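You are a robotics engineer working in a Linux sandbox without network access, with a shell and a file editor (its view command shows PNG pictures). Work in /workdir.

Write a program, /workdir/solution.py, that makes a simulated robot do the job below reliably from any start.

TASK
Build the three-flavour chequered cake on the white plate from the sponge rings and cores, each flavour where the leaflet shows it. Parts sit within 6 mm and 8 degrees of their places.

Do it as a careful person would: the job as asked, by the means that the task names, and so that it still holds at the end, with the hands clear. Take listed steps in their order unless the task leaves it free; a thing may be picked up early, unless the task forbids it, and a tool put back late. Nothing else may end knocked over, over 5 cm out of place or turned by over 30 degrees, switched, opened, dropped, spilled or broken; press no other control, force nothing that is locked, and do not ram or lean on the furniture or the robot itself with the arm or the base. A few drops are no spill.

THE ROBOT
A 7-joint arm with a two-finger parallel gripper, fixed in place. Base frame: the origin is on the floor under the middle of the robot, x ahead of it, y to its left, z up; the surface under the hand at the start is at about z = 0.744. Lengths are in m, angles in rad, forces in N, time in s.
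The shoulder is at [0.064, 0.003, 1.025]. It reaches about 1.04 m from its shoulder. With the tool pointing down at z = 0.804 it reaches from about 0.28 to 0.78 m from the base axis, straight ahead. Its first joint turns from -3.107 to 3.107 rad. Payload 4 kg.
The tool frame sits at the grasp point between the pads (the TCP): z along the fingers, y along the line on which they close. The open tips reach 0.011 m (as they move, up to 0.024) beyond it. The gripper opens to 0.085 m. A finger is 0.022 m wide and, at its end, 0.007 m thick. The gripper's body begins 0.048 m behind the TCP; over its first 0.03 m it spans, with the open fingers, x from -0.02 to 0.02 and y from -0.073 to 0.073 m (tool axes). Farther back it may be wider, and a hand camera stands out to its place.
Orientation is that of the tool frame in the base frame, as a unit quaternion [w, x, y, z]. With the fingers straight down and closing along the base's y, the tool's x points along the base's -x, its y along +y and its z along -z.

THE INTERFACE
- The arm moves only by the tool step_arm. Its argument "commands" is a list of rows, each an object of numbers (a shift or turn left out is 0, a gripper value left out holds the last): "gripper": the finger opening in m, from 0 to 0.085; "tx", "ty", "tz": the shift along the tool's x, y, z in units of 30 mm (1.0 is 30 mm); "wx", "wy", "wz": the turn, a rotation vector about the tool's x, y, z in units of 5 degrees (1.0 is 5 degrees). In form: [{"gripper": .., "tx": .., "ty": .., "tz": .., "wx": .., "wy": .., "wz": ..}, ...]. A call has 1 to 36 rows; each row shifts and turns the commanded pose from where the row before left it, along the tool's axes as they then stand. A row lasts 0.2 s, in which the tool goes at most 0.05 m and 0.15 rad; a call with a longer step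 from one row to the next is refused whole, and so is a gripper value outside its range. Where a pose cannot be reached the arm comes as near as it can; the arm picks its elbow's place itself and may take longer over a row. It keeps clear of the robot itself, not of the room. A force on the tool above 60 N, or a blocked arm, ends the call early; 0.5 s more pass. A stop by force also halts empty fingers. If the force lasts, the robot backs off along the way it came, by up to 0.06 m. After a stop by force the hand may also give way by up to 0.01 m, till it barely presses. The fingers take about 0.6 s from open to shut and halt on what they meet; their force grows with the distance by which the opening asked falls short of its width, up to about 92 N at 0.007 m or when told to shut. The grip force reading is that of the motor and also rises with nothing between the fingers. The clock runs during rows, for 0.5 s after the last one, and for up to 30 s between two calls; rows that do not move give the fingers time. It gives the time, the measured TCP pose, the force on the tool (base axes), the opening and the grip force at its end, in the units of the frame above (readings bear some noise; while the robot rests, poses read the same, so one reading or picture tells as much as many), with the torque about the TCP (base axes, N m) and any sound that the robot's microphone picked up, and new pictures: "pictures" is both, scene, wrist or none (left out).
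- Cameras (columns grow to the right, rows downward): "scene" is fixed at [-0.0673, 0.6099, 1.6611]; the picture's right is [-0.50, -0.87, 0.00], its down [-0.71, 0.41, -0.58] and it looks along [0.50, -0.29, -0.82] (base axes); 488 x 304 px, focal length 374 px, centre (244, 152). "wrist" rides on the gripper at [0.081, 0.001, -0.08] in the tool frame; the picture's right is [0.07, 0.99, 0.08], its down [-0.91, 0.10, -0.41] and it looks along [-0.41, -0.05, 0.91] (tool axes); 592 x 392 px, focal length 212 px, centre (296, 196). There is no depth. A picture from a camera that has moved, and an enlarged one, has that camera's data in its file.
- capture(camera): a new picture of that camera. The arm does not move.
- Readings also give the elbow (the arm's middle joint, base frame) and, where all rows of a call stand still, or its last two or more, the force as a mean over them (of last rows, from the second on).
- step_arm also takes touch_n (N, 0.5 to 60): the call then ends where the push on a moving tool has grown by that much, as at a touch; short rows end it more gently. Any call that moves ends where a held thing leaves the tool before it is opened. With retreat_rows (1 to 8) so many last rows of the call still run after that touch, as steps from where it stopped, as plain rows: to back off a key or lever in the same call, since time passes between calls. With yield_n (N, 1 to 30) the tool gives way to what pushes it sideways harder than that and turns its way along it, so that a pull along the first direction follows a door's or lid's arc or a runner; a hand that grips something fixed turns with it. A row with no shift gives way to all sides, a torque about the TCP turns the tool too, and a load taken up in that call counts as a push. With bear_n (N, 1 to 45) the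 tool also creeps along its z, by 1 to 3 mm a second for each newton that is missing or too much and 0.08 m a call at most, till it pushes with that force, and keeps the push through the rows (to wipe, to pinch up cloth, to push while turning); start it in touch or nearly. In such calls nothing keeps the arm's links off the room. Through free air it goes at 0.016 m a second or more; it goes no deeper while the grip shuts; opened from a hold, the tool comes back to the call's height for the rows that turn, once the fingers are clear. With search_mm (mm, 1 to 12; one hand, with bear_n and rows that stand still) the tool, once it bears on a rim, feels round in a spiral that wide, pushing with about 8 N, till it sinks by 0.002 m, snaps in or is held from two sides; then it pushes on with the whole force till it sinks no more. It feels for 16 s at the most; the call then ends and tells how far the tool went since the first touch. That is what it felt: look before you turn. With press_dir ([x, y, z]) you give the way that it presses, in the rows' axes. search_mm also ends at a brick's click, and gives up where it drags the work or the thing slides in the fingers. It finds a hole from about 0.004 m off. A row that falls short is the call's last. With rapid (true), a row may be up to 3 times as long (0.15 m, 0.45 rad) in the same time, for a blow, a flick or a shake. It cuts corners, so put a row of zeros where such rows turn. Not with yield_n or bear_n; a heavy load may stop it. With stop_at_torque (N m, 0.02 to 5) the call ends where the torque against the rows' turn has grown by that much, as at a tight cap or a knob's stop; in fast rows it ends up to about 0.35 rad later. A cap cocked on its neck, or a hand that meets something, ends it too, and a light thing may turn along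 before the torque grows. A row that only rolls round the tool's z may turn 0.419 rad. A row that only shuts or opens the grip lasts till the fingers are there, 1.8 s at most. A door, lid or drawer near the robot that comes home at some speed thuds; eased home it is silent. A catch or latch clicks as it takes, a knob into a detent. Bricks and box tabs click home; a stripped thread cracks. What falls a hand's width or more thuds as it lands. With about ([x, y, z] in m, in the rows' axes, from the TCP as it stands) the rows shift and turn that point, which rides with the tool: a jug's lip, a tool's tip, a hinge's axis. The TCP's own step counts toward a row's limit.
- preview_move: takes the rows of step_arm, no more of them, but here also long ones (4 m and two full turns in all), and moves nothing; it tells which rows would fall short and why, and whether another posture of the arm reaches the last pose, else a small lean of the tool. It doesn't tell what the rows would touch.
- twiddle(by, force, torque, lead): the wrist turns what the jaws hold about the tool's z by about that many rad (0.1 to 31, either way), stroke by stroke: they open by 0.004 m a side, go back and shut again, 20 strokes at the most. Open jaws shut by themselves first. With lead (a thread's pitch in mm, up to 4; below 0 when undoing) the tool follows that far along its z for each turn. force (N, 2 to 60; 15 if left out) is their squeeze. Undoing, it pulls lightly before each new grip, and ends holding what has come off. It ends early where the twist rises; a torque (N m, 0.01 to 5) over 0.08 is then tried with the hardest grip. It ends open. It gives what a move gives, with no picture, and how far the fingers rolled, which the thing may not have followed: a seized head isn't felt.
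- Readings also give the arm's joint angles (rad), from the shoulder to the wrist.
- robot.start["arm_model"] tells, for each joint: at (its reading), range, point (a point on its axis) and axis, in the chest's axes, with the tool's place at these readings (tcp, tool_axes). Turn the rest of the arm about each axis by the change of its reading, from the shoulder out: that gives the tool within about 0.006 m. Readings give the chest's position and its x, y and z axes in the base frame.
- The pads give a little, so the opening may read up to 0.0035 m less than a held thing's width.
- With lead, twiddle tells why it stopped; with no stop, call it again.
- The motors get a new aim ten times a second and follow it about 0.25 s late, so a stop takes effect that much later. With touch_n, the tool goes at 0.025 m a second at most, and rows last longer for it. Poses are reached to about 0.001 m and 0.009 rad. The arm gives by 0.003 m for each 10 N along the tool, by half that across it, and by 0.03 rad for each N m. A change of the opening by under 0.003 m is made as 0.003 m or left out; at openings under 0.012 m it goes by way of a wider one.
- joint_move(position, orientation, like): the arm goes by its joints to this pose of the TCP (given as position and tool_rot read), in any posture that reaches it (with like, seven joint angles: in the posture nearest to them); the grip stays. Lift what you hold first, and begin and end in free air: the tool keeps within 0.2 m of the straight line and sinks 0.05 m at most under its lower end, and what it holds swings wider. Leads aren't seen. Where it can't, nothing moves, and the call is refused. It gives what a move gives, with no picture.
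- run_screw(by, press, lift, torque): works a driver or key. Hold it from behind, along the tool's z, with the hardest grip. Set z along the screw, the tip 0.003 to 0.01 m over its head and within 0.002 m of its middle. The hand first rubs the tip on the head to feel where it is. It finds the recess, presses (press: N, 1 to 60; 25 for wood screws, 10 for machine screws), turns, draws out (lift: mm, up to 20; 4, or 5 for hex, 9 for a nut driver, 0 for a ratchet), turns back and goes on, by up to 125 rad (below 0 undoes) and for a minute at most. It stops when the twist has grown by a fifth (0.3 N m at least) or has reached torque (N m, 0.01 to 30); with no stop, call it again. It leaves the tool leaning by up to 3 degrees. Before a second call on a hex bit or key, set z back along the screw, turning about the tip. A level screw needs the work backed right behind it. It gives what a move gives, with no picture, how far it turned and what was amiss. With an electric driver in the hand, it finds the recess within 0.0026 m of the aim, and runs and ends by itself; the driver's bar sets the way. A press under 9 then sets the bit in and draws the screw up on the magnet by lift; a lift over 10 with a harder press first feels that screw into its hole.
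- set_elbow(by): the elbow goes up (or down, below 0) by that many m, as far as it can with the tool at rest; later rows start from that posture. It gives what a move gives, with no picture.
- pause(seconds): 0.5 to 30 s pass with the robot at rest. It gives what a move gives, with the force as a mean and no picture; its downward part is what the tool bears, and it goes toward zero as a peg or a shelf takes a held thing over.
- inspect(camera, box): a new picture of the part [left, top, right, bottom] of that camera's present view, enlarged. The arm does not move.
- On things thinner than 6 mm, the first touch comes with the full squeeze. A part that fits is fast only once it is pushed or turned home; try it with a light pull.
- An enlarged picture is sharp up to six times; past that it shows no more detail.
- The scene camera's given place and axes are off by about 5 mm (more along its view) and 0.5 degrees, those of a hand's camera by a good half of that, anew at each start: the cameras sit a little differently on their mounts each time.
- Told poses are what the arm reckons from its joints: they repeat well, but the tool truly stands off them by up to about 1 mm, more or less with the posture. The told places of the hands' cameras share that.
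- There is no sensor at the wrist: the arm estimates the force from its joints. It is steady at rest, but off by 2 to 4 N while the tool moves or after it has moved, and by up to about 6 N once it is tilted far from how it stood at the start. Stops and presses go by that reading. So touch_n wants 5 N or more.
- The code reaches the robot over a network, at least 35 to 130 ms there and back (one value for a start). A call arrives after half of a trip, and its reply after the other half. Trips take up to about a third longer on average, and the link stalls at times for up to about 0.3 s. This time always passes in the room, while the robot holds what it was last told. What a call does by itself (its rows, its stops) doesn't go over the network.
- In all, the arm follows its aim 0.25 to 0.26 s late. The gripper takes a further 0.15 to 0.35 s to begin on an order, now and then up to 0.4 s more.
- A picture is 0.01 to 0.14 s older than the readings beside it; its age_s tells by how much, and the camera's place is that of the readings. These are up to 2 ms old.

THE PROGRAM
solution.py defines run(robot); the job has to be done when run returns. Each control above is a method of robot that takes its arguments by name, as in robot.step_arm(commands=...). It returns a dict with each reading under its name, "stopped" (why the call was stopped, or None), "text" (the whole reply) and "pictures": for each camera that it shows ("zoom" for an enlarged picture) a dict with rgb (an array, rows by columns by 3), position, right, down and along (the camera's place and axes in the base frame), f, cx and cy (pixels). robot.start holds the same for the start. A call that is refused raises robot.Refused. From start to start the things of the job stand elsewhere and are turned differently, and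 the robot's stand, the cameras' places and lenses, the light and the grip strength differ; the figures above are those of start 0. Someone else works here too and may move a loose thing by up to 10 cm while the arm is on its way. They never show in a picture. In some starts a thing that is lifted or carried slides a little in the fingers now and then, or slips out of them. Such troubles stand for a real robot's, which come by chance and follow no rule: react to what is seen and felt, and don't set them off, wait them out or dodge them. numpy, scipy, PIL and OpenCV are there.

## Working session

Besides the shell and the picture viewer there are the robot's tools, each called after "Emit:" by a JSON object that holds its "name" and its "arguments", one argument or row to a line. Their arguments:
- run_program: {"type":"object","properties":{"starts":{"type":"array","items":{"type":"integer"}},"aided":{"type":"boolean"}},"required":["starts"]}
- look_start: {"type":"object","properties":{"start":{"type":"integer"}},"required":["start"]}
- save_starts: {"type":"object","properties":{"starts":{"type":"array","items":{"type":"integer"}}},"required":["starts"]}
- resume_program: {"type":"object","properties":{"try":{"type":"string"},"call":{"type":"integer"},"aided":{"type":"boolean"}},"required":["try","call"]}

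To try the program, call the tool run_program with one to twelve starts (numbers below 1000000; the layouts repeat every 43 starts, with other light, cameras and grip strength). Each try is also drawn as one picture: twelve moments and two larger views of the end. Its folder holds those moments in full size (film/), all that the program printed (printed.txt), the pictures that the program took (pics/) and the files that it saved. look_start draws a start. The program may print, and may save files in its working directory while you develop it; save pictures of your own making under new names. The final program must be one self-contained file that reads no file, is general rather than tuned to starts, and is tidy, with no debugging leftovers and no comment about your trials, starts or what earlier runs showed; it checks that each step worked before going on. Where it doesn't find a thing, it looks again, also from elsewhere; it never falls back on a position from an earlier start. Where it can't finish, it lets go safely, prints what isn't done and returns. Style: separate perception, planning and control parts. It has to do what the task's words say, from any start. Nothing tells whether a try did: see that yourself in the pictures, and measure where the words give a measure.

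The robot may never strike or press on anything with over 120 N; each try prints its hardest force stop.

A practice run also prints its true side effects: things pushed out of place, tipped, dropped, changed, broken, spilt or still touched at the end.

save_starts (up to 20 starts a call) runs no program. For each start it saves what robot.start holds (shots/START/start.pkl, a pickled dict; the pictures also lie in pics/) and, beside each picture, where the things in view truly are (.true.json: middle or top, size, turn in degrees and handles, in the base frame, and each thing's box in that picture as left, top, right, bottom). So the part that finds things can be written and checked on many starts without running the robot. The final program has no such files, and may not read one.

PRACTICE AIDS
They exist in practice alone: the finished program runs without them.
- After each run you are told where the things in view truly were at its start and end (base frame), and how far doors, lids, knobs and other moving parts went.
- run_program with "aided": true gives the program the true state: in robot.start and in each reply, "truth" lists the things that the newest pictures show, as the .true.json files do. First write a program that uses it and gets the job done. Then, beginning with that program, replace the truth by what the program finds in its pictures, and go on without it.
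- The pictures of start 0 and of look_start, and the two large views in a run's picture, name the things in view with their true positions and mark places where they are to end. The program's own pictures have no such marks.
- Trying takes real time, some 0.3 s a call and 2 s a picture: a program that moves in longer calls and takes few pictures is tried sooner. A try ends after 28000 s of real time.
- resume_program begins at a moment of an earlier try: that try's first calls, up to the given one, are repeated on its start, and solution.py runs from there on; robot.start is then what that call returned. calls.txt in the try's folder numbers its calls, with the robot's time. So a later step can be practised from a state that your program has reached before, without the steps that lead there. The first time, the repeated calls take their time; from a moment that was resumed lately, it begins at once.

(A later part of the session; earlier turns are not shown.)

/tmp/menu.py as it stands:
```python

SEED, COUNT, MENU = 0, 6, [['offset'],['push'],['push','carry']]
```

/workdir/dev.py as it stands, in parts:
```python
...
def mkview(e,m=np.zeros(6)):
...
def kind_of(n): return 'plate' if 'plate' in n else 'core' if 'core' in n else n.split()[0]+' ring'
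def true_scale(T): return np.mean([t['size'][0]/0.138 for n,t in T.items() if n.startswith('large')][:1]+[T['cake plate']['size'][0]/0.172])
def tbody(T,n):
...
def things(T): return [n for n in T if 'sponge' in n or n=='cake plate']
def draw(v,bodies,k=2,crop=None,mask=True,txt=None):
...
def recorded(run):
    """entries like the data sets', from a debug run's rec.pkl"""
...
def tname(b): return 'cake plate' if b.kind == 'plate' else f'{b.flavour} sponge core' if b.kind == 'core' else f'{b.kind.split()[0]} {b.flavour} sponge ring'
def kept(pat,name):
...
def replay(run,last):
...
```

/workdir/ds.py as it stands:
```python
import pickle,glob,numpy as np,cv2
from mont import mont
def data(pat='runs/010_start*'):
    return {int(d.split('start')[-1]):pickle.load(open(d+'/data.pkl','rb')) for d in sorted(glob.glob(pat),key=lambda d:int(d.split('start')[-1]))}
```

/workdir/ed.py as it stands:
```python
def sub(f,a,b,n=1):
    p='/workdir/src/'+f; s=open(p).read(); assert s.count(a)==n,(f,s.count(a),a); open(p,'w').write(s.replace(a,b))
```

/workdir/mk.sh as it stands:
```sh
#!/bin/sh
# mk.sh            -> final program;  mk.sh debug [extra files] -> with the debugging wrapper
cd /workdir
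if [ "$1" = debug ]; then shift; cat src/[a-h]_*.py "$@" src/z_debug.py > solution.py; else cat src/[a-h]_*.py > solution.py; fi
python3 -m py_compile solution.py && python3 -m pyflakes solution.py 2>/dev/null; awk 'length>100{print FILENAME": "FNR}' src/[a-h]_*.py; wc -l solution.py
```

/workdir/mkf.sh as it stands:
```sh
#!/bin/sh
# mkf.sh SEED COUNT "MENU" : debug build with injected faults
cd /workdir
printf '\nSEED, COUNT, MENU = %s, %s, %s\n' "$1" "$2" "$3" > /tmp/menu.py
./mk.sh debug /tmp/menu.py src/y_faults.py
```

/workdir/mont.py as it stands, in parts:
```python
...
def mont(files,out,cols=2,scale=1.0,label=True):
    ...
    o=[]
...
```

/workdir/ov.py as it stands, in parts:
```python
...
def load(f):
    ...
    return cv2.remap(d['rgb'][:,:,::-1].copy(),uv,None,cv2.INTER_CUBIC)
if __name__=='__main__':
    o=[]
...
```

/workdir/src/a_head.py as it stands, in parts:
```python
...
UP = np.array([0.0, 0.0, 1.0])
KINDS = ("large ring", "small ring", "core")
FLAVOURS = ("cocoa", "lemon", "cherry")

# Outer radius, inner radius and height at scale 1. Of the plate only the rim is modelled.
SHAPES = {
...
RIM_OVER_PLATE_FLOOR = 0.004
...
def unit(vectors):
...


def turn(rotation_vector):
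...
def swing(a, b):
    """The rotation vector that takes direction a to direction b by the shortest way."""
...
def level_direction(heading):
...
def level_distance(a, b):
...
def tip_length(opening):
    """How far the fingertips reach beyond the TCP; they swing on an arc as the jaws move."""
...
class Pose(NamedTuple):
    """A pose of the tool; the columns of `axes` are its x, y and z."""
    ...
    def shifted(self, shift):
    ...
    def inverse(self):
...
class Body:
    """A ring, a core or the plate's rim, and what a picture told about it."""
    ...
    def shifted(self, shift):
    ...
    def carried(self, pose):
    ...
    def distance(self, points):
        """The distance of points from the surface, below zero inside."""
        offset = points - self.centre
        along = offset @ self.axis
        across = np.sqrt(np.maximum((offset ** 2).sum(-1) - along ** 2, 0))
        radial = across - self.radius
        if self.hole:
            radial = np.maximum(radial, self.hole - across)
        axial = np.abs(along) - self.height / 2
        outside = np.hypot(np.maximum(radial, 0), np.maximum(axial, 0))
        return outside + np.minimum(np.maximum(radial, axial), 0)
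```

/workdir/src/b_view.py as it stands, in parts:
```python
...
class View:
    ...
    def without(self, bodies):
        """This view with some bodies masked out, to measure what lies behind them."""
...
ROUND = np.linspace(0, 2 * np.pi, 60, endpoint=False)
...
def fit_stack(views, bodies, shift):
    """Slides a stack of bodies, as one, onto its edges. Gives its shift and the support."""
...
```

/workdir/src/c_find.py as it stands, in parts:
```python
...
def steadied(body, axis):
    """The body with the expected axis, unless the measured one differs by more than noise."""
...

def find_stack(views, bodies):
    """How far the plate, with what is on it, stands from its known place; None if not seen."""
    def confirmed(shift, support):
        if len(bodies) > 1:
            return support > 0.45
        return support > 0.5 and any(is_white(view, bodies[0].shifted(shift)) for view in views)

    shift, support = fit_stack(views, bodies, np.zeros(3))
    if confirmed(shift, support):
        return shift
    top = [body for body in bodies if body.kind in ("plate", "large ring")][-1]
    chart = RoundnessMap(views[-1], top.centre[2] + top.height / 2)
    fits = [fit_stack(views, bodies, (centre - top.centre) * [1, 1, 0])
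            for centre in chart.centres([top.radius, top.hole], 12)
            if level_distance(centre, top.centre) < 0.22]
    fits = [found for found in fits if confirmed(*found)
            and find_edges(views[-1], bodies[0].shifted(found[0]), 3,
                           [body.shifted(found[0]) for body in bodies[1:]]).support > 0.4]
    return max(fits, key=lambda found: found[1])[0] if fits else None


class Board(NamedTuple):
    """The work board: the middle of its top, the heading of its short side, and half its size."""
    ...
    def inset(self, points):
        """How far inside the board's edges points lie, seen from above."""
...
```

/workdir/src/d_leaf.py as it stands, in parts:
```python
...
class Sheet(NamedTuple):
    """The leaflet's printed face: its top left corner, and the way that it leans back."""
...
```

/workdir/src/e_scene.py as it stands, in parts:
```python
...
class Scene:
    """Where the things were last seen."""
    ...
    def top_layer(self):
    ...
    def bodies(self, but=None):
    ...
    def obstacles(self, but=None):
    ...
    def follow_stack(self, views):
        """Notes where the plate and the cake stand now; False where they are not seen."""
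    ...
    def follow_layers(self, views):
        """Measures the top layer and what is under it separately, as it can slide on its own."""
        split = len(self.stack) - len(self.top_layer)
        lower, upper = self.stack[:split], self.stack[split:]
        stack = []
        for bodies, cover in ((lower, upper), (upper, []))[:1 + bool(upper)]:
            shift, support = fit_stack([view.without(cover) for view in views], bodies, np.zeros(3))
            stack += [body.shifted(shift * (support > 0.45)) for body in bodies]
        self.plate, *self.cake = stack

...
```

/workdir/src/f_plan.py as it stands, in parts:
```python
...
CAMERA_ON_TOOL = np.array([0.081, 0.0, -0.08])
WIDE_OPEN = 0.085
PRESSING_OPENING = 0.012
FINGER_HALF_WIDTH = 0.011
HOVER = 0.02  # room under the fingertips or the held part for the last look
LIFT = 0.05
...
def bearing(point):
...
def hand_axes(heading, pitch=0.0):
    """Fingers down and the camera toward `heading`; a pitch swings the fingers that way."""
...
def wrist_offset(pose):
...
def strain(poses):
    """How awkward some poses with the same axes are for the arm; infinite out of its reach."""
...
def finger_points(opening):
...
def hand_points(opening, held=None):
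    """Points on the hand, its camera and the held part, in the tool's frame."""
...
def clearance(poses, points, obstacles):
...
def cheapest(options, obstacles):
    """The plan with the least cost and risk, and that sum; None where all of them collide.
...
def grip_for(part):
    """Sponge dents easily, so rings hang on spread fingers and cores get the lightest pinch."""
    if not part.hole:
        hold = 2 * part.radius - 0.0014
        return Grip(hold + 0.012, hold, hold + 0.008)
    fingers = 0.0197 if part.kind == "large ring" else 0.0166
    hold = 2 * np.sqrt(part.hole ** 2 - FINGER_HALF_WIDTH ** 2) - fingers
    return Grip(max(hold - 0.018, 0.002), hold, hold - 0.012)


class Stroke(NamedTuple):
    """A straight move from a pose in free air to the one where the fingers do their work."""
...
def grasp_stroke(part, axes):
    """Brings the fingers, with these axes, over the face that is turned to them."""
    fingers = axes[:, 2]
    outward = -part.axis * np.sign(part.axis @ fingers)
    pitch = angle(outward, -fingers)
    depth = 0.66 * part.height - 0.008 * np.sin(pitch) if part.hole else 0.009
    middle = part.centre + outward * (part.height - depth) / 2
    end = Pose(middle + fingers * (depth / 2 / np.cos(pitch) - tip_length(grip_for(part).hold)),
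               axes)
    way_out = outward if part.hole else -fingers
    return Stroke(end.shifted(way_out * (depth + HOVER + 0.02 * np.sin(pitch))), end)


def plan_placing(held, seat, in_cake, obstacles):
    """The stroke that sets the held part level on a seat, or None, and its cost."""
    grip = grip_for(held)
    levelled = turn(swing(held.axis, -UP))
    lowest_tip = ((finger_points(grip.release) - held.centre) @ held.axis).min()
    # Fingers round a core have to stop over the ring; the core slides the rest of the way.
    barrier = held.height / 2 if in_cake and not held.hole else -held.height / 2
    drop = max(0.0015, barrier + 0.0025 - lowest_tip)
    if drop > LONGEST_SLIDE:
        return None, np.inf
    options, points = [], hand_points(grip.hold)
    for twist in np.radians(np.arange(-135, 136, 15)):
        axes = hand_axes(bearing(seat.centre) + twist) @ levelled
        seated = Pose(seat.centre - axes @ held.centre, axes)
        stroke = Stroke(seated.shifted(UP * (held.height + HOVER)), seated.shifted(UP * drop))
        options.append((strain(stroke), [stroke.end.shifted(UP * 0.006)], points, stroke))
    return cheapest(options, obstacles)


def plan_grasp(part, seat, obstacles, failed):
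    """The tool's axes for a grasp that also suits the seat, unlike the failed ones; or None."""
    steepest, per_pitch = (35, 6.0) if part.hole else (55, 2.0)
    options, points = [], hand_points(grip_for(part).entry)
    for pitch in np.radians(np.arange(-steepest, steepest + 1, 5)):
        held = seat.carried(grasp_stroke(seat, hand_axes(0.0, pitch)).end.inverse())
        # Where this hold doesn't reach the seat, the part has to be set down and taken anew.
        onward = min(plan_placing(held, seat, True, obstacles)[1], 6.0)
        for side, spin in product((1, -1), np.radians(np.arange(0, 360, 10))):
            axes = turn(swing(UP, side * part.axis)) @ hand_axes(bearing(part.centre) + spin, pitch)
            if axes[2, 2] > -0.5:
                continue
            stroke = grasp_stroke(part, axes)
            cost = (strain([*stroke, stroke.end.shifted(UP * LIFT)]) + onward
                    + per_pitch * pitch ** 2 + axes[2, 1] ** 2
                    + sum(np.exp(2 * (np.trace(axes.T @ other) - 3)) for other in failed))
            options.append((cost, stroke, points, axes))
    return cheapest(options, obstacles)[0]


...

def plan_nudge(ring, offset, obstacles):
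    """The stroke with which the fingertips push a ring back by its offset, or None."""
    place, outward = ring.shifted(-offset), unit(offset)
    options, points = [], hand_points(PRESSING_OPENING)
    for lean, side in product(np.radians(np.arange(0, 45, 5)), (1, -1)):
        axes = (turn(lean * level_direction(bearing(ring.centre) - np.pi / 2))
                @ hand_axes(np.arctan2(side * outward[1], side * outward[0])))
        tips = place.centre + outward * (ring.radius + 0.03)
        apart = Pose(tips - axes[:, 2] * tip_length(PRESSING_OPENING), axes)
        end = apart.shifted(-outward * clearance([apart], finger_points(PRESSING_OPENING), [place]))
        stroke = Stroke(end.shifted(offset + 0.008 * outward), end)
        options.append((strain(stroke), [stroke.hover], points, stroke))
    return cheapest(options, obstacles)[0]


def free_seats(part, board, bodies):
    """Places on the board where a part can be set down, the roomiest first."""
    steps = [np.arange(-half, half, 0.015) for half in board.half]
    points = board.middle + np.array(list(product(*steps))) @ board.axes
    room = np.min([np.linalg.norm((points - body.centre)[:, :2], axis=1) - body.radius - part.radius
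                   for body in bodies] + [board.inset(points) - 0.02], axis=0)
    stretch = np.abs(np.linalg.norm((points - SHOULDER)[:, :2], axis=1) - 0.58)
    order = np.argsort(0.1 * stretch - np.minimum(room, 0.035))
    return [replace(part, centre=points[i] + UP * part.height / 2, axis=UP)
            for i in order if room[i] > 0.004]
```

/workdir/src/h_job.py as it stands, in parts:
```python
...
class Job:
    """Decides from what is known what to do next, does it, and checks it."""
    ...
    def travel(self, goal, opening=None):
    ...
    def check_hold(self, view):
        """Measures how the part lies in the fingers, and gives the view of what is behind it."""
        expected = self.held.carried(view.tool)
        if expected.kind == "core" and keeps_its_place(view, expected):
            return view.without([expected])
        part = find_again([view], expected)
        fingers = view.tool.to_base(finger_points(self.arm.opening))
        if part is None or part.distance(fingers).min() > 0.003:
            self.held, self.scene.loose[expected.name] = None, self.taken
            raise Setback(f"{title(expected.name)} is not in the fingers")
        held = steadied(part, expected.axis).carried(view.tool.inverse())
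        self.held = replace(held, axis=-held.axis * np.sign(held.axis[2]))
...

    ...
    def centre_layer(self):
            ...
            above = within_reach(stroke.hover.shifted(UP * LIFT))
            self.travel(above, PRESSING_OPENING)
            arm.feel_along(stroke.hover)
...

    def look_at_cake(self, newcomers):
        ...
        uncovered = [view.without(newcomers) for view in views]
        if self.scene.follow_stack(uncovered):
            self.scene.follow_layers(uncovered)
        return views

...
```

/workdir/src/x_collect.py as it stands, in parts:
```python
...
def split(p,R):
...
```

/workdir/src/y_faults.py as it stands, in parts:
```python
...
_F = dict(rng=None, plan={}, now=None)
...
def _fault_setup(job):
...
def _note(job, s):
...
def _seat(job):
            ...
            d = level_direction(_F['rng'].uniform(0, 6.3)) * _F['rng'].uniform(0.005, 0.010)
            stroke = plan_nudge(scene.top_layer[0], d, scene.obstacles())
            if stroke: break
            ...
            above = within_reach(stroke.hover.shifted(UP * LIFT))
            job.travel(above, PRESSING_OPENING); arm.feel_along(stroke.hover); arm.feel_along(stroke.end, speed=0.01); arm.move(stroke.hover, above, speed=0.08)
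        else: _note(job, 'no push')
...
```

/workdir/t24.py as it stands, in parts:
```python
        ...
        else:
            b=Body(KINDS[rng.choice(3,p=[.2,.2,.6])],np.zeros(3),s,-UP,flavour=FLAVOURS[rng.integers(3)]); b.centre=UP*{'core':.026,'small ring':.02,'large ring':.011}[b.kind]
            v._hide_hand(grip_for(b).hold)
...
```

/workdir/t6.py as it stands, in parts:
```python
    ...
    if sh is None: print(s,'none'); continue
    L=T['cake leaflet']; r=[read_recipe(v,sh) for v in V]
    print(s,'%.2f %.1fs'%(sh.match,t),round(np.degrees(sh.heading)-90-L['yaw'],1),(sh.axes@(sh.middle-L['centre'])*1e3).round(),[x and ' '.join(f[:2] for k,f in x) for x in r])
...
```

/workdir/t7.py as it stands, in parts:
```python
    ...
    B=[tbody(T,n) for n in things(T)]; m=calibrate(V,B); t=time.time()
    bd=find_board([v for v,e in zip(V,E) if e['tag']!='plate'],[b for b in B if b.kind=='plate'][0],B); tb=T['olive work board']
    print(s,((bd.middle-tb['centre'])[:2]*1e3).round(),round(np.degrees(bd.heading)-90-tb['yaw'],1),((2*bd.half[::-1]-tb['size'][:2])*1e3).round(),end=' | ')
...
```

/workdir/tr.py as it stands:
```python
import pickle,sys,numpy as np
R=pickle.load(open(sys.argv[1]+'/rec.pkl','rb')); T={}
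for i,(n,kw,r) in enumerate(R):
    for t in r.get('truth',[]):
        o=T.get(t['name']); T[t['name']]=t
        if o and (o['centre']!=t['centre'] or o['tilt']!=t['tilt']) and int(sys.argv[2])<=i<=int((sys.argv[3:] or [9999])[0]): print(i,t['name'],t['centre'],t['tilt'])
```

```bash
cd /workdir && cat > t26.py <<'EOF'
from dev import *
def probe(job,name):
    sc=job.scene; part=steadied(sc.loose[name],UP); obs=sc.obstacles(but=name); print(part, np.degrees(part.tilt), 'inset', sc.board.inset(part.centre), sc.board)
    pts=hand_points(grip_for(part).entry); R=[]
    for pitch in np.radians(np.arange(-70,71,5)):
        for side,spin in product((1,-1),np.radians(np.arange(0,360,10))):
            axes=turn(swing(UP,side*part.axis))@hand_axes(bearing(part.centre)+spin,pitch)
            if axes[2,2]>-0.5: continue
            st=grasp_stroke(part,axes); c=strain([*st,st.end.shifted(UP*LIFT)])
            if np.isfinite(c):
                room=[clearance(st,pts,[o]) for o in obs]; k=int(np.argmin(room))
                R.append((round(room[k]*1e3,1),getattr(obs[k],'kind',type(obs[k]).__name__),round(np.degrees(pitch)),round(np.degrees(spin)),side,round(c,2),round(max(np.linalg.norm(wrist_offset(p)) for p in st),3)))
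    print(len(R),*sorted(R)[::-1][:8],sep='\n')
if __name__=='__main__':
    job,T=replay('runs/020_start70',72); probe(job,('core','lemon')); print(T['lemon sponge core'],T['olive work board']); pickle.dump(0,open('/tmp/x','wb'))
    L={e['tag']:e for e in recorded('runs/020_start70')}; p=job.scene.loose['core','lemon']
    mont([draw(mkview(L[t],job.arm.mount_error),[p],1) for t in (70,72)],'v/a.png',2)
    job,T=replay('runs/020_start57',50); probe(job,('large ring','lemon')); print(job.scene.plate, T['cake plate'],T['large lemon sponge ring'])
EOF
export OMP_NUM_THREADS=1 OPENBLAS_NUM_THREADS=1; python3 t26.py | sed 's/np.float64//g'
```

```text
Looking again: the fingers can't get at the lemon core.
stopped at (73, 'step_arm')
Body(kind='core', centre=array([ 0.79377783, -0.27899879,  0.76025505]), scale=(0.921169878418998), axis=array([0.69075815, 0.03900881, 0.72203289]), support=0.8719997640832652, colour=array([205.1582  , 163.51562 ,  52.273438], dtype=float32), flavour='lemon') 43.77742437155039 inset -0.01152759356176497 Board(middle=array([0.60892929, 0.06459942, 0.75697201]), heading=(0.061086523819801536), half=array([0.152, 0.382]))
23
((7.0), 'Board', 70, 30, 1, (0.22), (0.68))
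((6.4), 'Board', 70, 20, 1, (0.17), (0.654))
((5.4), 'Board', 65, 20, 1, (0.15), (0.677))
((5.0), 'Board', 65, 30, 1, (0.26), (0.701))
((4.0), 'Board', 60, 20, 1, (0.21), (0.701))
((3.7), 'Board', 65, 0, 1, (0.18), (0.656))
((3.6), 'Board', 70, 10, 1, (0.19), (0.638))
((2.9), 'Board', 70, 40, 1, (0.43), (0.714))
{'name': 'lemon sponge core', 'centre': [0.794, -0.279, 0.76], 'size': [0.041, 0.04, 0.023], 'yaw': 18.0, 'tilt': 44, 'foot_top_z': [0.735, 0.785]} {'name': 'olive work board', 'centre': [0.609, 0.064, 0.748], 'size': [0.77, 0.306, 0.018], 'yaw': -87.0, 'tilt': 0, 'foot_top_z': [0.739, 0.756]}
Looking again: the lemon large ring does not sit in its place.
Looking again: the fingers can't get at the lemon large ring.
stopped at (51, 'step_arm')
Body(kind='large ring', centre=array([0.68873642, 0.13098195, 0.78478741]), scale=(1.01043419212594), axis=array([0., 0., 1.]), support=0.8809858015486366, colour=array([244.76367, 232.44434,  93.10156], dtype=float32), flavour='lemon') 0.0 inset 0.10941913584249263 Board(middle=array([0.65015555, 0.11764438, 0.76346874]), heading=(0.0), half=array([0.148, 0.372]))
908
((-0.2), 'plate', 40, 30, 1, (0.38), (0.48))
((-0.2), 'plate', 40, 30, -1, (0.38), (0.48))
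((-0.2), 'plate', 40, 20, 1, (0.36), (0.459))
((-0.2), 'plate', 40, 20, -1, (0.36), (0.459))
((-0.2), 'plate', 40, 10, 1, (0.35), (0.446))
((-0.2), 'plate', 40, 10, -1, (0.35), (0.446))
((-0.2), 'plate', 35, 40, 1, (0.34), (0.521))
((-0.2), 'plate', 35, 40, -1, (0.34), (0.521))
Body(kind='plate', centre=array([0.68457028, 0.13147878, 0.77660434]), scale=(1.01043419212594), axis=array([-0.0044232 , -0.00272566,  0.9999865 ]), support=0.9967244128807329, colour=array([254.15234, 254.62988, 247.51367], dtype=float32), flavour=None) {'name': 'cake plate', 'centre': [0.685, 0.132, 0.77], 'size': [0.174, 0.174, 0.014], 'yaw': -84.0, 'tilt': 0, 'foot_top_z': [0.763, 0.777]} {'name': 'large lemon sponge ring', 'centre': [0.689, 0.131, 0.785], 'size': [0.14, 0.14, 0.025], 'yaw': -175.0, 'tilt': 0, 'foot_top_z': [0.772, 0.797]}
```

View /workdir/v/a.png

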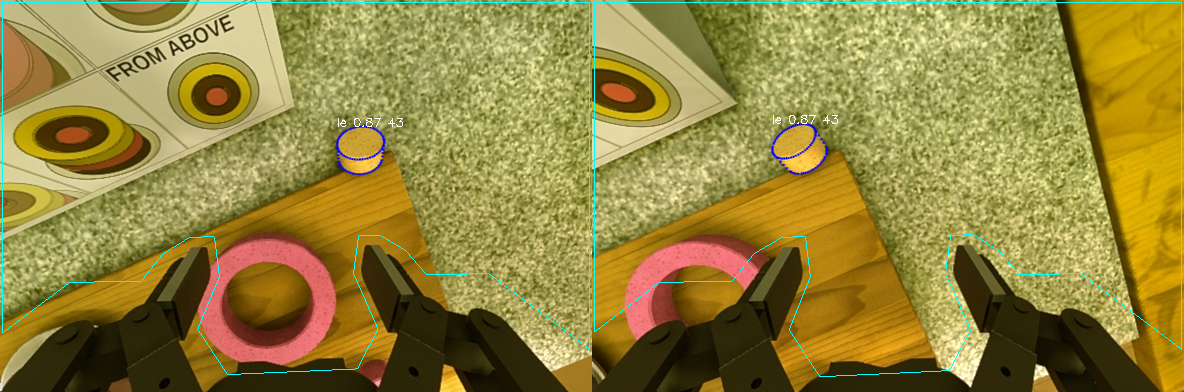

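```bash
cd /workdir && ls shots | wc -l; ls shots/3 shots/3/pics; cat > t27.py <<'EOF'
from dev import *
import json,os
def layout(s):
    T={}
    for f in glob.glob(f'shots/{s}/**/*.true.json',recursive=True):
        j=json.load(open(f)); T.update({t['name']:t for t in (j if isinstance(j,list) else j['things'])})
    return T
if __name__=='__main__':
  R=[]
  for s in sorted(map(int,os.listdir('shots'))):
    T=layout(s)
    for n,t in T.items():
        if 'sponge' in n: R.append((round(np.hypot(t['centre'][0]-.06,t['centre'][1]),3),s,kind_of(n)[:2],t.get('tilt'),t['centre'][:2]))
  R.sort(reverse=True); print(*R[:14],sep='\n'); print('near',R[-4:]); print('tilted',*[r for r in R if r[3] and r[3]>3],sep='\n')
EOF
python3 t27.py | sed 's/np.float64//g'
```

```text
30
shots/3:
pics
start.pkl

shots/3/pics:
000_scene.json
000_scene.png
000_scene.true.json
000_wrist.json
000_wrist.png
000_wrist.true.json
((0.812), 8, 'co', 0, [0.76, -0.412])
((0.804), 11, 'co', 0, [0.682, -0.509])
((0.787), 27, 'co', 39, [0.796, -0.278])
((0.787), 14, 'sm', 18, [0.814, -0.225])
((0.783), 23, 'la', 0, [0.731, 0.403])
((0.777), 17, 'co', 0, [0.698, -0.444])
((0.774), 2, 'co', 0, [0.814, -0.174])
((0.768), 22, 'co', 0, [0.8, -0.204])
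((0.761), 17, 'la', 0, [0.805, 0.153])
((0.758), 25, 'la', 0, [0.648, 0.479])
((0.753), 16, 'co', 0, [0.617, 0.506])
((0.751), 21, 'co', 0, [0.696, -0.399])
((0.75), 7, 'la', 0, [0.697, 0.395])
((0.745), 0, 'la', 0, [0.414, 0.655])
near [((0.35), 15, 'sm', 0, [0.388, -0.122]), ((0.337), 0, 'sm', 0, [0.396, -0.021]), ((0.331), 3, 'co', 26, [0.349, -0.162]), ((0.311), 12, 'sm', 0, [0.368, -0.04])]
tilted
((0.787), 27, 'co', 39, [0.796, -0.278])
((0.787), 14, 'sm', 18, [0.814, -0.225])
((0.735), 11, 'sm', 20, [0.561, -0.538])
((0.71), 15, 'co', 30, [0.664, -0.373])
((0.694), 6, 'la', 12, [0.535, 0.506])
((0.659), 22, 'la', 14, [0.505, 0.486])
((0.658), 5, 'sm', 14, [0.527, -0.463])
((0.655), 13, 'la', 14, [0.521, 0.465])
((0.625), 8, 'la', 13, [0.601, 0.312])
((0.599), 12, 'la', 12, [0.415, 0.482])
((0.54), 11, 'sm', 22, [0.484, -0.334])
((0.528), 5, 'la', 10, [0.509, 0.278])
((0.483), 23, 'sm', 23, [0.483, -0.234])
((0.458), 12, 'sm', 15, [0.422, -0.28])
((0.415), 7, 'co', 28, [0.474, 0.026])
((0.392), 13, 'co', 27, [0.448, 0.056])
((0.389), 5, 'co', 33, [0.447, -0.044])
((0.385), 16, 'co', 44, [0.428, 0.114])
((0.367), 6, 'co', 25, [0.407, 0.118])
((0.331), 3, 'co', 26, [0.349, -0.162])
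```

```bash
cd /workdir; python3 - <<'EOF'
from ed import sub
sub('f_plan.py','''    middle = part.centre + outward * (part.height - depth) / 2
    end = Pose(middle + fingers * (depth / 2 / np.cos(pitch) - tip_length(grip_for(part).hold)),
               axes)
''','''    middle = part.centre + outward * (part.height - depth) / 2
    beyond_middle = min(depth / 2 / np.cos(pitch), 0.009)
    end = Pose(middle + fingers * (beyond_middle - tip_length(grip_for(part).hold)), axes)
''')
sub('f_plan.py','''    """The stroke that sets the held part level on a seat, or None, and its cost."""
    grip = grip_for(held)
    levelled = turn(swing(held.axis, -UP))
    lowest_tip = ((finger_points(grip.release) - held.centre) @ held.axis).min()
    # Fingers round a core have to stop over the ring; the core slides the rest of the way.
    barrier = held.height / 2 if in_cake and not held.hole else -held.height / 2
    drop = max(0.0015, barrier + 0.0025 - lowest_tip)
''','''    """The stroke that sets the held part on a seat, or None, and its cost."""
    grip, half = grip_for(held), held.height / 2
    # To spare the arm a flat posture, a part may be set on the board aslant; it then tips level.
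    slant = 0.0 if in_cake else max(0.0, held.tilt - 0.8)
    levelled = turn(unit(swing(held.axis, -UP)) * (held.tilt - slant))
    lowest_tip = -((finger_points(grip.release) - held.centre) @ levelled[2]).max()
    lowest_edge = -half * np.cos(slant) - held.radius * np.sin(slant)
    # Fingers round a core have to stop over the ring; the core slides the rest of the way.
    barrier = half if in_cake and not held.hole else -half
    drop = max(0.0015 - half - lowest_edge, 0.0025 + barrier - lowest_tip)
''')
sub('f_plan.py','''(35, 6.0) if part.hole else (55, 2.0)''','''(45, 6.0) if part.hole else (80, 2.0)''')
sub('a_head.py','''        if self.hole:
            radial = np.maximum(radial, self.hole - across)
''','''        if self.hole:
            radial = np.maximum(radial, self.hole - across)
        if self.kind == "plate":
            along = along + (RIM_OVER_PLATE_FLOOR + self.height / 2) * (across < 0.7 * self.radius)
''')
EOF
cat > t28.py <<'EOF'
from t27 import *
import collections
rng=np.random.default_rng(1); R=collections.defaultdict(list)
for s in range(30):
    T=layout(s); k=true_scale(T); b=T.get('olive work board')
    if not b: continue
    sc=Scene(tbody(T,'cake plate')); sc.board=Board(np.r_[b['centre'][:2],b['foot_top_z'][1]],np.radians(b['yaw']+90),np.array(b['size'][1::-1])/2)
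    l=T.get('cake leaflet')
    if l:
        sh=Sheet(np.zeros(3),np.radians(l['yaw']+90)); sc.sheet=Sheet(np.array(l['centre'])-sh.middle,sh.heading)
    B=[tbody(T,n) for n in things(T) if 'sponge' in n]
    for kind in KINDS:
      for rep in range(3):
        for _ in range(200):
            a=0 if rep<2 else rng.integers(2); sg=1 if rep<2 else rng.choice([-1,1]); out=sc.board.axes[a]*sg
            t=np.radians(rng.uniform(*{'core':(25,48),'small ring':(13,24),'large ring':(9,15)}[kind])); ax=UP*np.cos(t)+out*np.sin(t); dn=out*np.cos(t)-UP*np.sin(t)
            p=Body(kind,np.zeros(3),k,ax,flavour='x'); e=sc.board.middle+out*sc.board.half[a]+sc.board.axes[1-a]*sc.board.half[1-a]*rng.uniform(-1,1)
            p.centre=e+dn*(0.0175/np.sin(t)-p.radius)+ax*p.height/2
            if np.hypot(*p.centre[:2])<0.88 and all(level_distance(p.centre,o.centre)>p.radius+o.radius+0.012 for o in B+[sc.plate]) and (not l or sc.sheet.distance(p.centre)>p.radius+0.005): break
        else: continue
        sc.loose={o.name:o for o in B}; seat=replace(p,centre=sc.plate.centre+UP*(0.0085+0.025*rng.integers(3)),axis=UP)
        A=plan_grasp(p,seat,sc.obstacles(),[])
        if A is None: R[kind].append(('NONE',s,p.centre[:2].round(2).tolist(),round(np.degrees(t)),l and round(float(sc.sheet.distance(p.centre)),3))); continue
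        held=p.carried(grasp_stroke(p,A).end.inverse()); held.axis*=-np.sign(held.axis[2])
        ok='direct' if plan_placing(held,seat,True,sc.obstacles())[0] else 'down' if any(plan_placing(held,q,False,sc.obstacles())[0] for q in free_seats(held,sc.board,sc.bodies())) else 'STUCK'
        R[kind].append((ok,int(round(np.degrees(held.tilt)))))
for k,v in R.items(): print(k,len(v),sorted(collections.Counter(x for x in v if x[0]!='NONE').items()),[x for x in v if x[0]=='NONE'])
EOF
export OMP_NUM_THREADS=1 OPENBLAS_NUM_THREADS=1; time python3 t28.py
```

```text
large ring 43 [(('direct', 0), 5), (('direct', 10), 4), (('direct', 15), 4), (('direct', 20), 8), (('direct', 25), 12), (('direct', 30), 4), (('direct', 35), 6)] []
small ring 48 [(('direct', 0), 3), (('direct', 5), 3), (('direct', 15), 6), (('direct', 20), 5), (('direct', 25), 11), (('direct', 30), 7), (('direct', 35), 10), (('direct', 40), 3)] []
core 48 [(('direct', 0), 1), (('direct', 5), 5), (('direct', 10), 1), (('direct', 20), 4), (('direct', 25), 1), (('direct', 30), 3), (('direct', 35), 4), (('direct', 40), 8), (('down', 45), 6), (('down', 50), 5), (('down', 55), 6), (('down', 60), 3), (('down', 65), 1)] []
real	0m21.156s
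user	0m21.043s
sys	0m0.064s
```

```bash
cd /workdir && grep -n -A62 'FAULT push .-5.  2' runs/020_start44/printed.txt | grep -v -E 'pause|> check_hold|Looking|step_arm|back_off'| cut -c1-150; python3 tr.py runs/020_start44 190 250; grep -n -A75 'FAULT push .-5. -8' runs/020_start54/printed.txt | grep -v -E 'pause|> check_hold|Looking|step_arm|back_off|pic'| cut -c1-150
```

```text
345:FAULT push [-5.  2.]
350-> look_at_cake []
352-   pic 199
354-   pic 201
355-< find_stack 0.4s None
356-< look_at_cake 0.4s layer off [0.6 0.4 0. ] plate cake plate err [0.4 0.  1.7] sup 0.99 tilt 0/0
357-< find_at_seat 1.0s small lemon sponge ring err [-0.1  0.6  0.6] sup 0.81 tilt 0/0 off seat [-5.1  1.2  0. ]
358-< check_seat 1.5s False
359-!! the lemon small ring does not sit in its place
363-> fetch [('small ring', 'lemon')]
365-   pic 204
367-   pic 206
368-< plan_grasp 0.2s small lemon sponge ring err [-0.   0.5  0.3] sup 0.75 tilt 0/0 lean 0 twist 0 pitch 0
370-   pic 208
371-> grasp []
377-   pic 214
379-< check_hold 0.0s small lemon sponge ring err [0.1 0.  0.3] sup 0.93 tilt 0/0 in hand [ 0.2 -0.5 19.6]
380-> deliver []
382-   pic 216
384-< check_hold 0.0s small lemon sponge ring err [0.1 0.1 0.2] sup 0.90 tilt 0/0 in hand [ 0.2 -0.3 19.4]
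385-< find_stack 0.2s None
386-> look_over_board []
388-   pic 218
390-< check_hold 0.0s small lemon sponge ring err [-0.1  0.3  0.8] sup 0.88 tilt 16/16 in hand [ 0.  -0.1 19.3]
392-   pic 220
394-< check_hold 0.0s small lemon sponge ring err [ 0.6  0.1 -0.2] sup 0.87 tilt 16/16 in hand [ 0.  -0.4 19.8]
396-   pic 222
398-< check_hold 0.0s small lemon sponge ring err [-0.3  0.2  0.5] sup 0.86 tilt 16/16 in hand [ 0.1  0.3 19.6]
399-< find_stack 0.6s None
400-!! the plate is not to be seen
404-   pic 224
406-< check_hold 0.0s small lemon sponge ring err [-0.3  0.   0.4] sup 0.86 tilt 16/16 in hand [ 0.2  0.2 19.5]
407-> deliver []
190 small lemon sponge ring [0.635, 0.063, 0.807] 0
191 small lemon sponge ring [0.635, 0.063, 0.805] 0
196 large cherry sponge ring [0.629, 0.064, 0.805] 0
196 small lemon sponge ring [0.63, 0.064, 0.805] 0
211 small lemon sponge ring [0.63, 0.065, 0.805] 0
213 small lemon sponge ring [0.63, 0.065, 0.855] 0
215 small lemon sponge ring [0.635, 0.063, 0.852] 0
217 small lemon sponge ring [0.48, 0.319, 1.006] 16
219 small lemon sponge ring [0.478, -0.148, 1.006] 16
221 small lemon sponge ring [0.479, 0.086, 1.006] 16
222 small lemon sponge ring [0.479, 0.085, 1.006] 16
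225 small lemon sponge ring [0.634, 0.063, 0.852] 0
227 small lemon sponge ring [0.45, 0.257, 0.995] 23
229 small lemon sponge ring [0.449, -0.203, 0.995] 23
231 small lemon sponge ring [0.449, 0.027, 0.994] 23
235 small lemon sponge ring [0.634, 0.064, 0.852] 0
237 small lemon sponge ring [0.495, 0.35, 0.97] 13
239 small lemon sponge ring [0.494, -0.119, 0.969] 13
241 small lemon sponge ring [0.495, 0.115, 0.97] 13
243 small lemon sponge ring [0.495, 0.116, 0.98] 13
245 small lemon sponge ring [0.635, 0.063, 0.852] 0
248 small cherry sponge ring [0.633, 0.063, 0.779] 0
248 large cherry sponge ring [0.636, 0.063, 0.805] 0
248 small lemon sponge ring [0.635, 0.063, 0.807] 2
249 large cherry sponge ring [0.635, 0.063, 0.805] 0
249 small lemon sponge ring [0.635, 0.062, 0.805] 0
573:FAULT push [-5. -8.]
578-> look_at_cake []
583-< find_stack 0.6s None
584-< look_at_cake 0.6s layer off [-0.8  0.3  0. ] plate cake plate err [-0.6 -0.1  1.1] sup 0.99 tilt 0/0
585-< find_at_seat 1.2s small cherry sponge ring err [ 0.2 -0.3  0.1] sup 0.80 tilt 0/0 off seat [-4.4 -7.6 -0.3]
586-< check_seat 1.8s False
587-!! the cherry small ring does not sit in its place
591-> fetch [('small ring', 'cherry')]
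596-< plan_grasp 0.1s small cherry sponge ring err [ 0.1 -0.3  0.2] sup 0.81 tilt 0/0 lean 5 twist 0 pitch 5
599-> grasp []
607-< check_hold 0.0s small cherry sponge ring err [ 0.  -0.   1.3] sup 0.94 tilt 0/0 in hand [-0.5  0.  20.2]
608-> deliver []
612-< check_hold 0.0s small cherry sponge ring err [0.4 0.  1.1] sup 0.95 tilt 0/0 in hand [-0.6  0.3 20.2]
613-< find_stack 0.0s [-0.3 -0.6  0. ]
614-> put []
617-!! stopped in row 7: the force on the tool changed by as much as was asked; the commanded pose now lies on the row's line, as far along as the too
623-< check_hold 0.0s small cherry sponge ring err [ 0.3 -0.4  0.5] sup 0.94 tilt 5/5 in hand [-1.1 -1.7 18.2]
624-> deliver []
628-< check_hold 0.0s small cherry sponge ring err [0.2 0.  0.4] sup 0.94 tilt 0/0 in hand [-1.  -2.2 18. ]
629-< find_stack 0.0s [ 0.1  0.7 -0. ]
630-> put []
633-!! stopped in row 9: the force on the tool changed by as much as was asked; the commanded pose now lies on the row's line, as far along as the too
639-< check_hold 0.0s small cherry sponge ring err [-0.  0.  1.] sup 0.93 tilt 10/10 in hand [ 0.1 -5.1 12.6]
640-> deliver []
644-< check_hold 0.0s small cherry sponge ring err [ 0.7 -0.6  0.7] sup 0.94 tilt 0/0 in hand [ 0.3 -5.1 12.8]
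645-< find_stack 0.0s [-0.8  0.6  0. ]
646-> put []
```

```bash
cd /workdir && python3 - <<'EOF'
from ed import sub
sub('a_head.py','''        if self.kind == "plate":
            along = along + (RIM_OVER_PLATE_FLOOR + self.height / 2) * (across < 0.7 * self.radius)
''','''        if self.kind == "plate":  # its floor lies lower than its rim
            along = along + (RIM_OVER_PLATE_FLOOR + self.height / 2) * (across < 0.7 * self.radius)
''')
sub('a_head.py','''Of the plate only the rim is modelled.''','''The plate's figures are those of its rim.''')
sub('c_find.py','''def find_stack(views, bodies):
''','''def find_slide(views, bodies):
    """How far some bodies have slid, as one, within a finger's width of their known place."""
    starts = [np.zeros(3)] + [0.008 * level_direction(heading) for heading in ROUND[::10]]
    shift, support = max((fit_stack(views, bodies, start) for start in starts),
                         key=lambda found: found[1])
    return shift * (support > 0.45)


def find_stack(views, bodies):
''')
sub('e_scene.py','''            shift, support = fit_stack([view.without(cover) for view in views], bodies, np.zeros(3))
            stack += [body.shifted(shift * (support > 0.45)) for body in bodies]
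''','''            shift = find_slide([view.without(cover) for view in views], bodies)
            stack += [body.shifted(shift) for body in bodies]
''')
sub('h_job.py','''        if self.scene.follow_stack(uncovered):
            self.scene.follow_layers(uncovered)
''','''        self.scene.follow_stack(uncovered)
        self.scene.follow_layers(uncovered)
''')
sub('f_plan.py',open('src/f_plan.py').read().split('def plan_nudge')[1].split('def free_seats')[0],'''(layer, offset, obstacles):
    """The stroke with which the fingertips push a layer back by its offset, or None.

    They push from within where the layer still has a hole, and otherwise from outside.
    """
    outward, ring = unit(offset), layer[-1] if layer[-1].hole else layer[0]
    start = ring.centre if layer[-1].hole else ring.centre + outward * (ring.radius + 0.02)
    options, points = [], hand_points(SHUT)
    for lean, side in product(np.radians(np.arange(0, 45, 5)), (1, -1)):
        axes = (turn(lean * level_direction(bearing(ring.centre) - np.pi / 2))
                @ hand_axes(np.arctan2(side * outward[1], side * outward[0])))
        apart = Pose(start - axes[:, 2] * tip_length(SHUT), axes)
        gap = next(gap for gap in np.arange(0, ring.radius, 0.0005)
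                   if clearance([apart.shifted(-gap * outward)], finger_points(SHUT), [ring]) < 0)
        stroke = Stroke(apart, apart.shifted(-gap * outward - offset))
        options.append((strain(stroke), [apart], points, stroke))
    return cheapest(options, obstacles)[0]


''')
sub('f_plan.py','''WIDE_OPEN = 0.085
PRESSING_OPENING = 0.012
''','''SHUT, PRESSING_OPENING, WIDE_OPEN = 0.002, 0.012, 0.085
''')
sub('f_plan.py','''max(hold - 0.018, 0.002)''','''max(hold - 0.018, SHUT)''')
sub('h_job.py','''plan_nudge(scene.top_layer[0], ''','''plan_nudge(scene.top_layer, ''')
sub('h_job.py','''self.travel(above, PRESSING_OPENING)''','''self.travel(above, SHUT)''')
sub('h_job.py','''        if part is None or part.distance(fingers).min() > 0.003:
''','''        # From so near, wood grain alone can lend a core's short outline some support.
        if (part is None or part.distance(fingers).min() > 0.003
                or (part.kind == "core" and part.support < 0.65)):
''')
sub('y_faults.py','''plan_nudge(scene.top_layer[0], d,''','''plan_nudge([scene.top_layer[0], Body('core', UP)], d,''')
sub('y_faults.py','''job.travel(above, PRESSING_OPENING)''','''job.travel(above, SHUT)''')
EOF
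cat > t29.py <<'EOF'
from dev import *
rng=np.random.default_rng(0); E=[]
for d,V,((seat,),stack),T in kept(sys.argv[1],'find_at_seat'):
    if len(stack)<2: continue
    sc=Scene(stack[0]); sc.cake=stack[1:]; n=len(sc.top_layer); sh=level_direction(rng.uniform(0,7))*rng.uniform(0,float(sys.argv[2]))
    sc.cake[-n:]=[b.shifted(sh) for b in sc.top_layer]
    U=[v.without([sc.seat(seat)]) for v in V]; sc.follow_stack(U); sc.follow_layers(U)
    true=(tbody(T,tname(sc.top_layer[0])).centre-tbody(T,'cake plate').centre)*[1,1,0]
    e=np.linalg.norm(sc.layer_offset-true)*1e3; E.append(e)
    if e>2.2: print(d,V[0].tag,len(sc.cake),(sh*1e3).round(),'true',true*1e3,'got',(sc.layer_offset*1e3).round(1))
print(len(E),np.percentile(E,[50,90,100]))
EOF
export OMP_NUM_THREADS=1 OPENBLAS_NUM_THREADS=1; (python3 t29.py 'runs/018_start*' 0.012 > /tmp/o1 &  python3 t29.py 'runs/020_start*' 0;python3 t29.py 'runs/018_start*' 0; wait; cat /tmp/o1)
```

```text
29 [0.58057109 1.76495294 1.83197463]
81 [0.50661858 0.98208666 1.16018277]
81 [0.51930238 0.95491233 1.22367741]
```

```bash
cd /workdir && cat >> src/y_faults.py <<'EOF'
_plan0, _fetch0 = plan_grasp, Job.fetch
def _fetch(job, name):
    _fault_setup(job); _F['job'] = job; _fetch0(job, name)
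Job.fetch = _fetch
def plan_grasp(part, seat, obstacles, failed):
    job = _F['job']
    if _F['plan'].get(len(job.scene.cake)) == 'pitch':
        for p in ([_F['rng'].choice([40, 45])] if part.hole else (80, 70, 60)):
            options = []
            for sg, side, spin in product((1, -1), (1, -1), np.radians(np.arange(0, 360, 10))):
                axes = turn(swing(UP, side * part.axis)) @ hand_axes(bearing(part.centre) + spin, sg * np.radians(p))
                if axes[2, 2] > -0.5: continue
                st = grasp_stroke(part, axes)
                options.append((strain([*st, st.end.shifted(UP * LIFT)]) + axes[2, 1] ** 2, st, hand_points(grip_for(part).entry), axes))
            axes, c = cheapest(options, obstacles)
            if c < 2: _note(job, 'pitch %d' % p); return axes
    return _plan0(part, seat, obstacles, failed)
EOF
./mkf.sh 0 9 "[['offset','pitch'],['push','pitch','pitch'],['pitch']]"
```

```text
1874 solution.py
```

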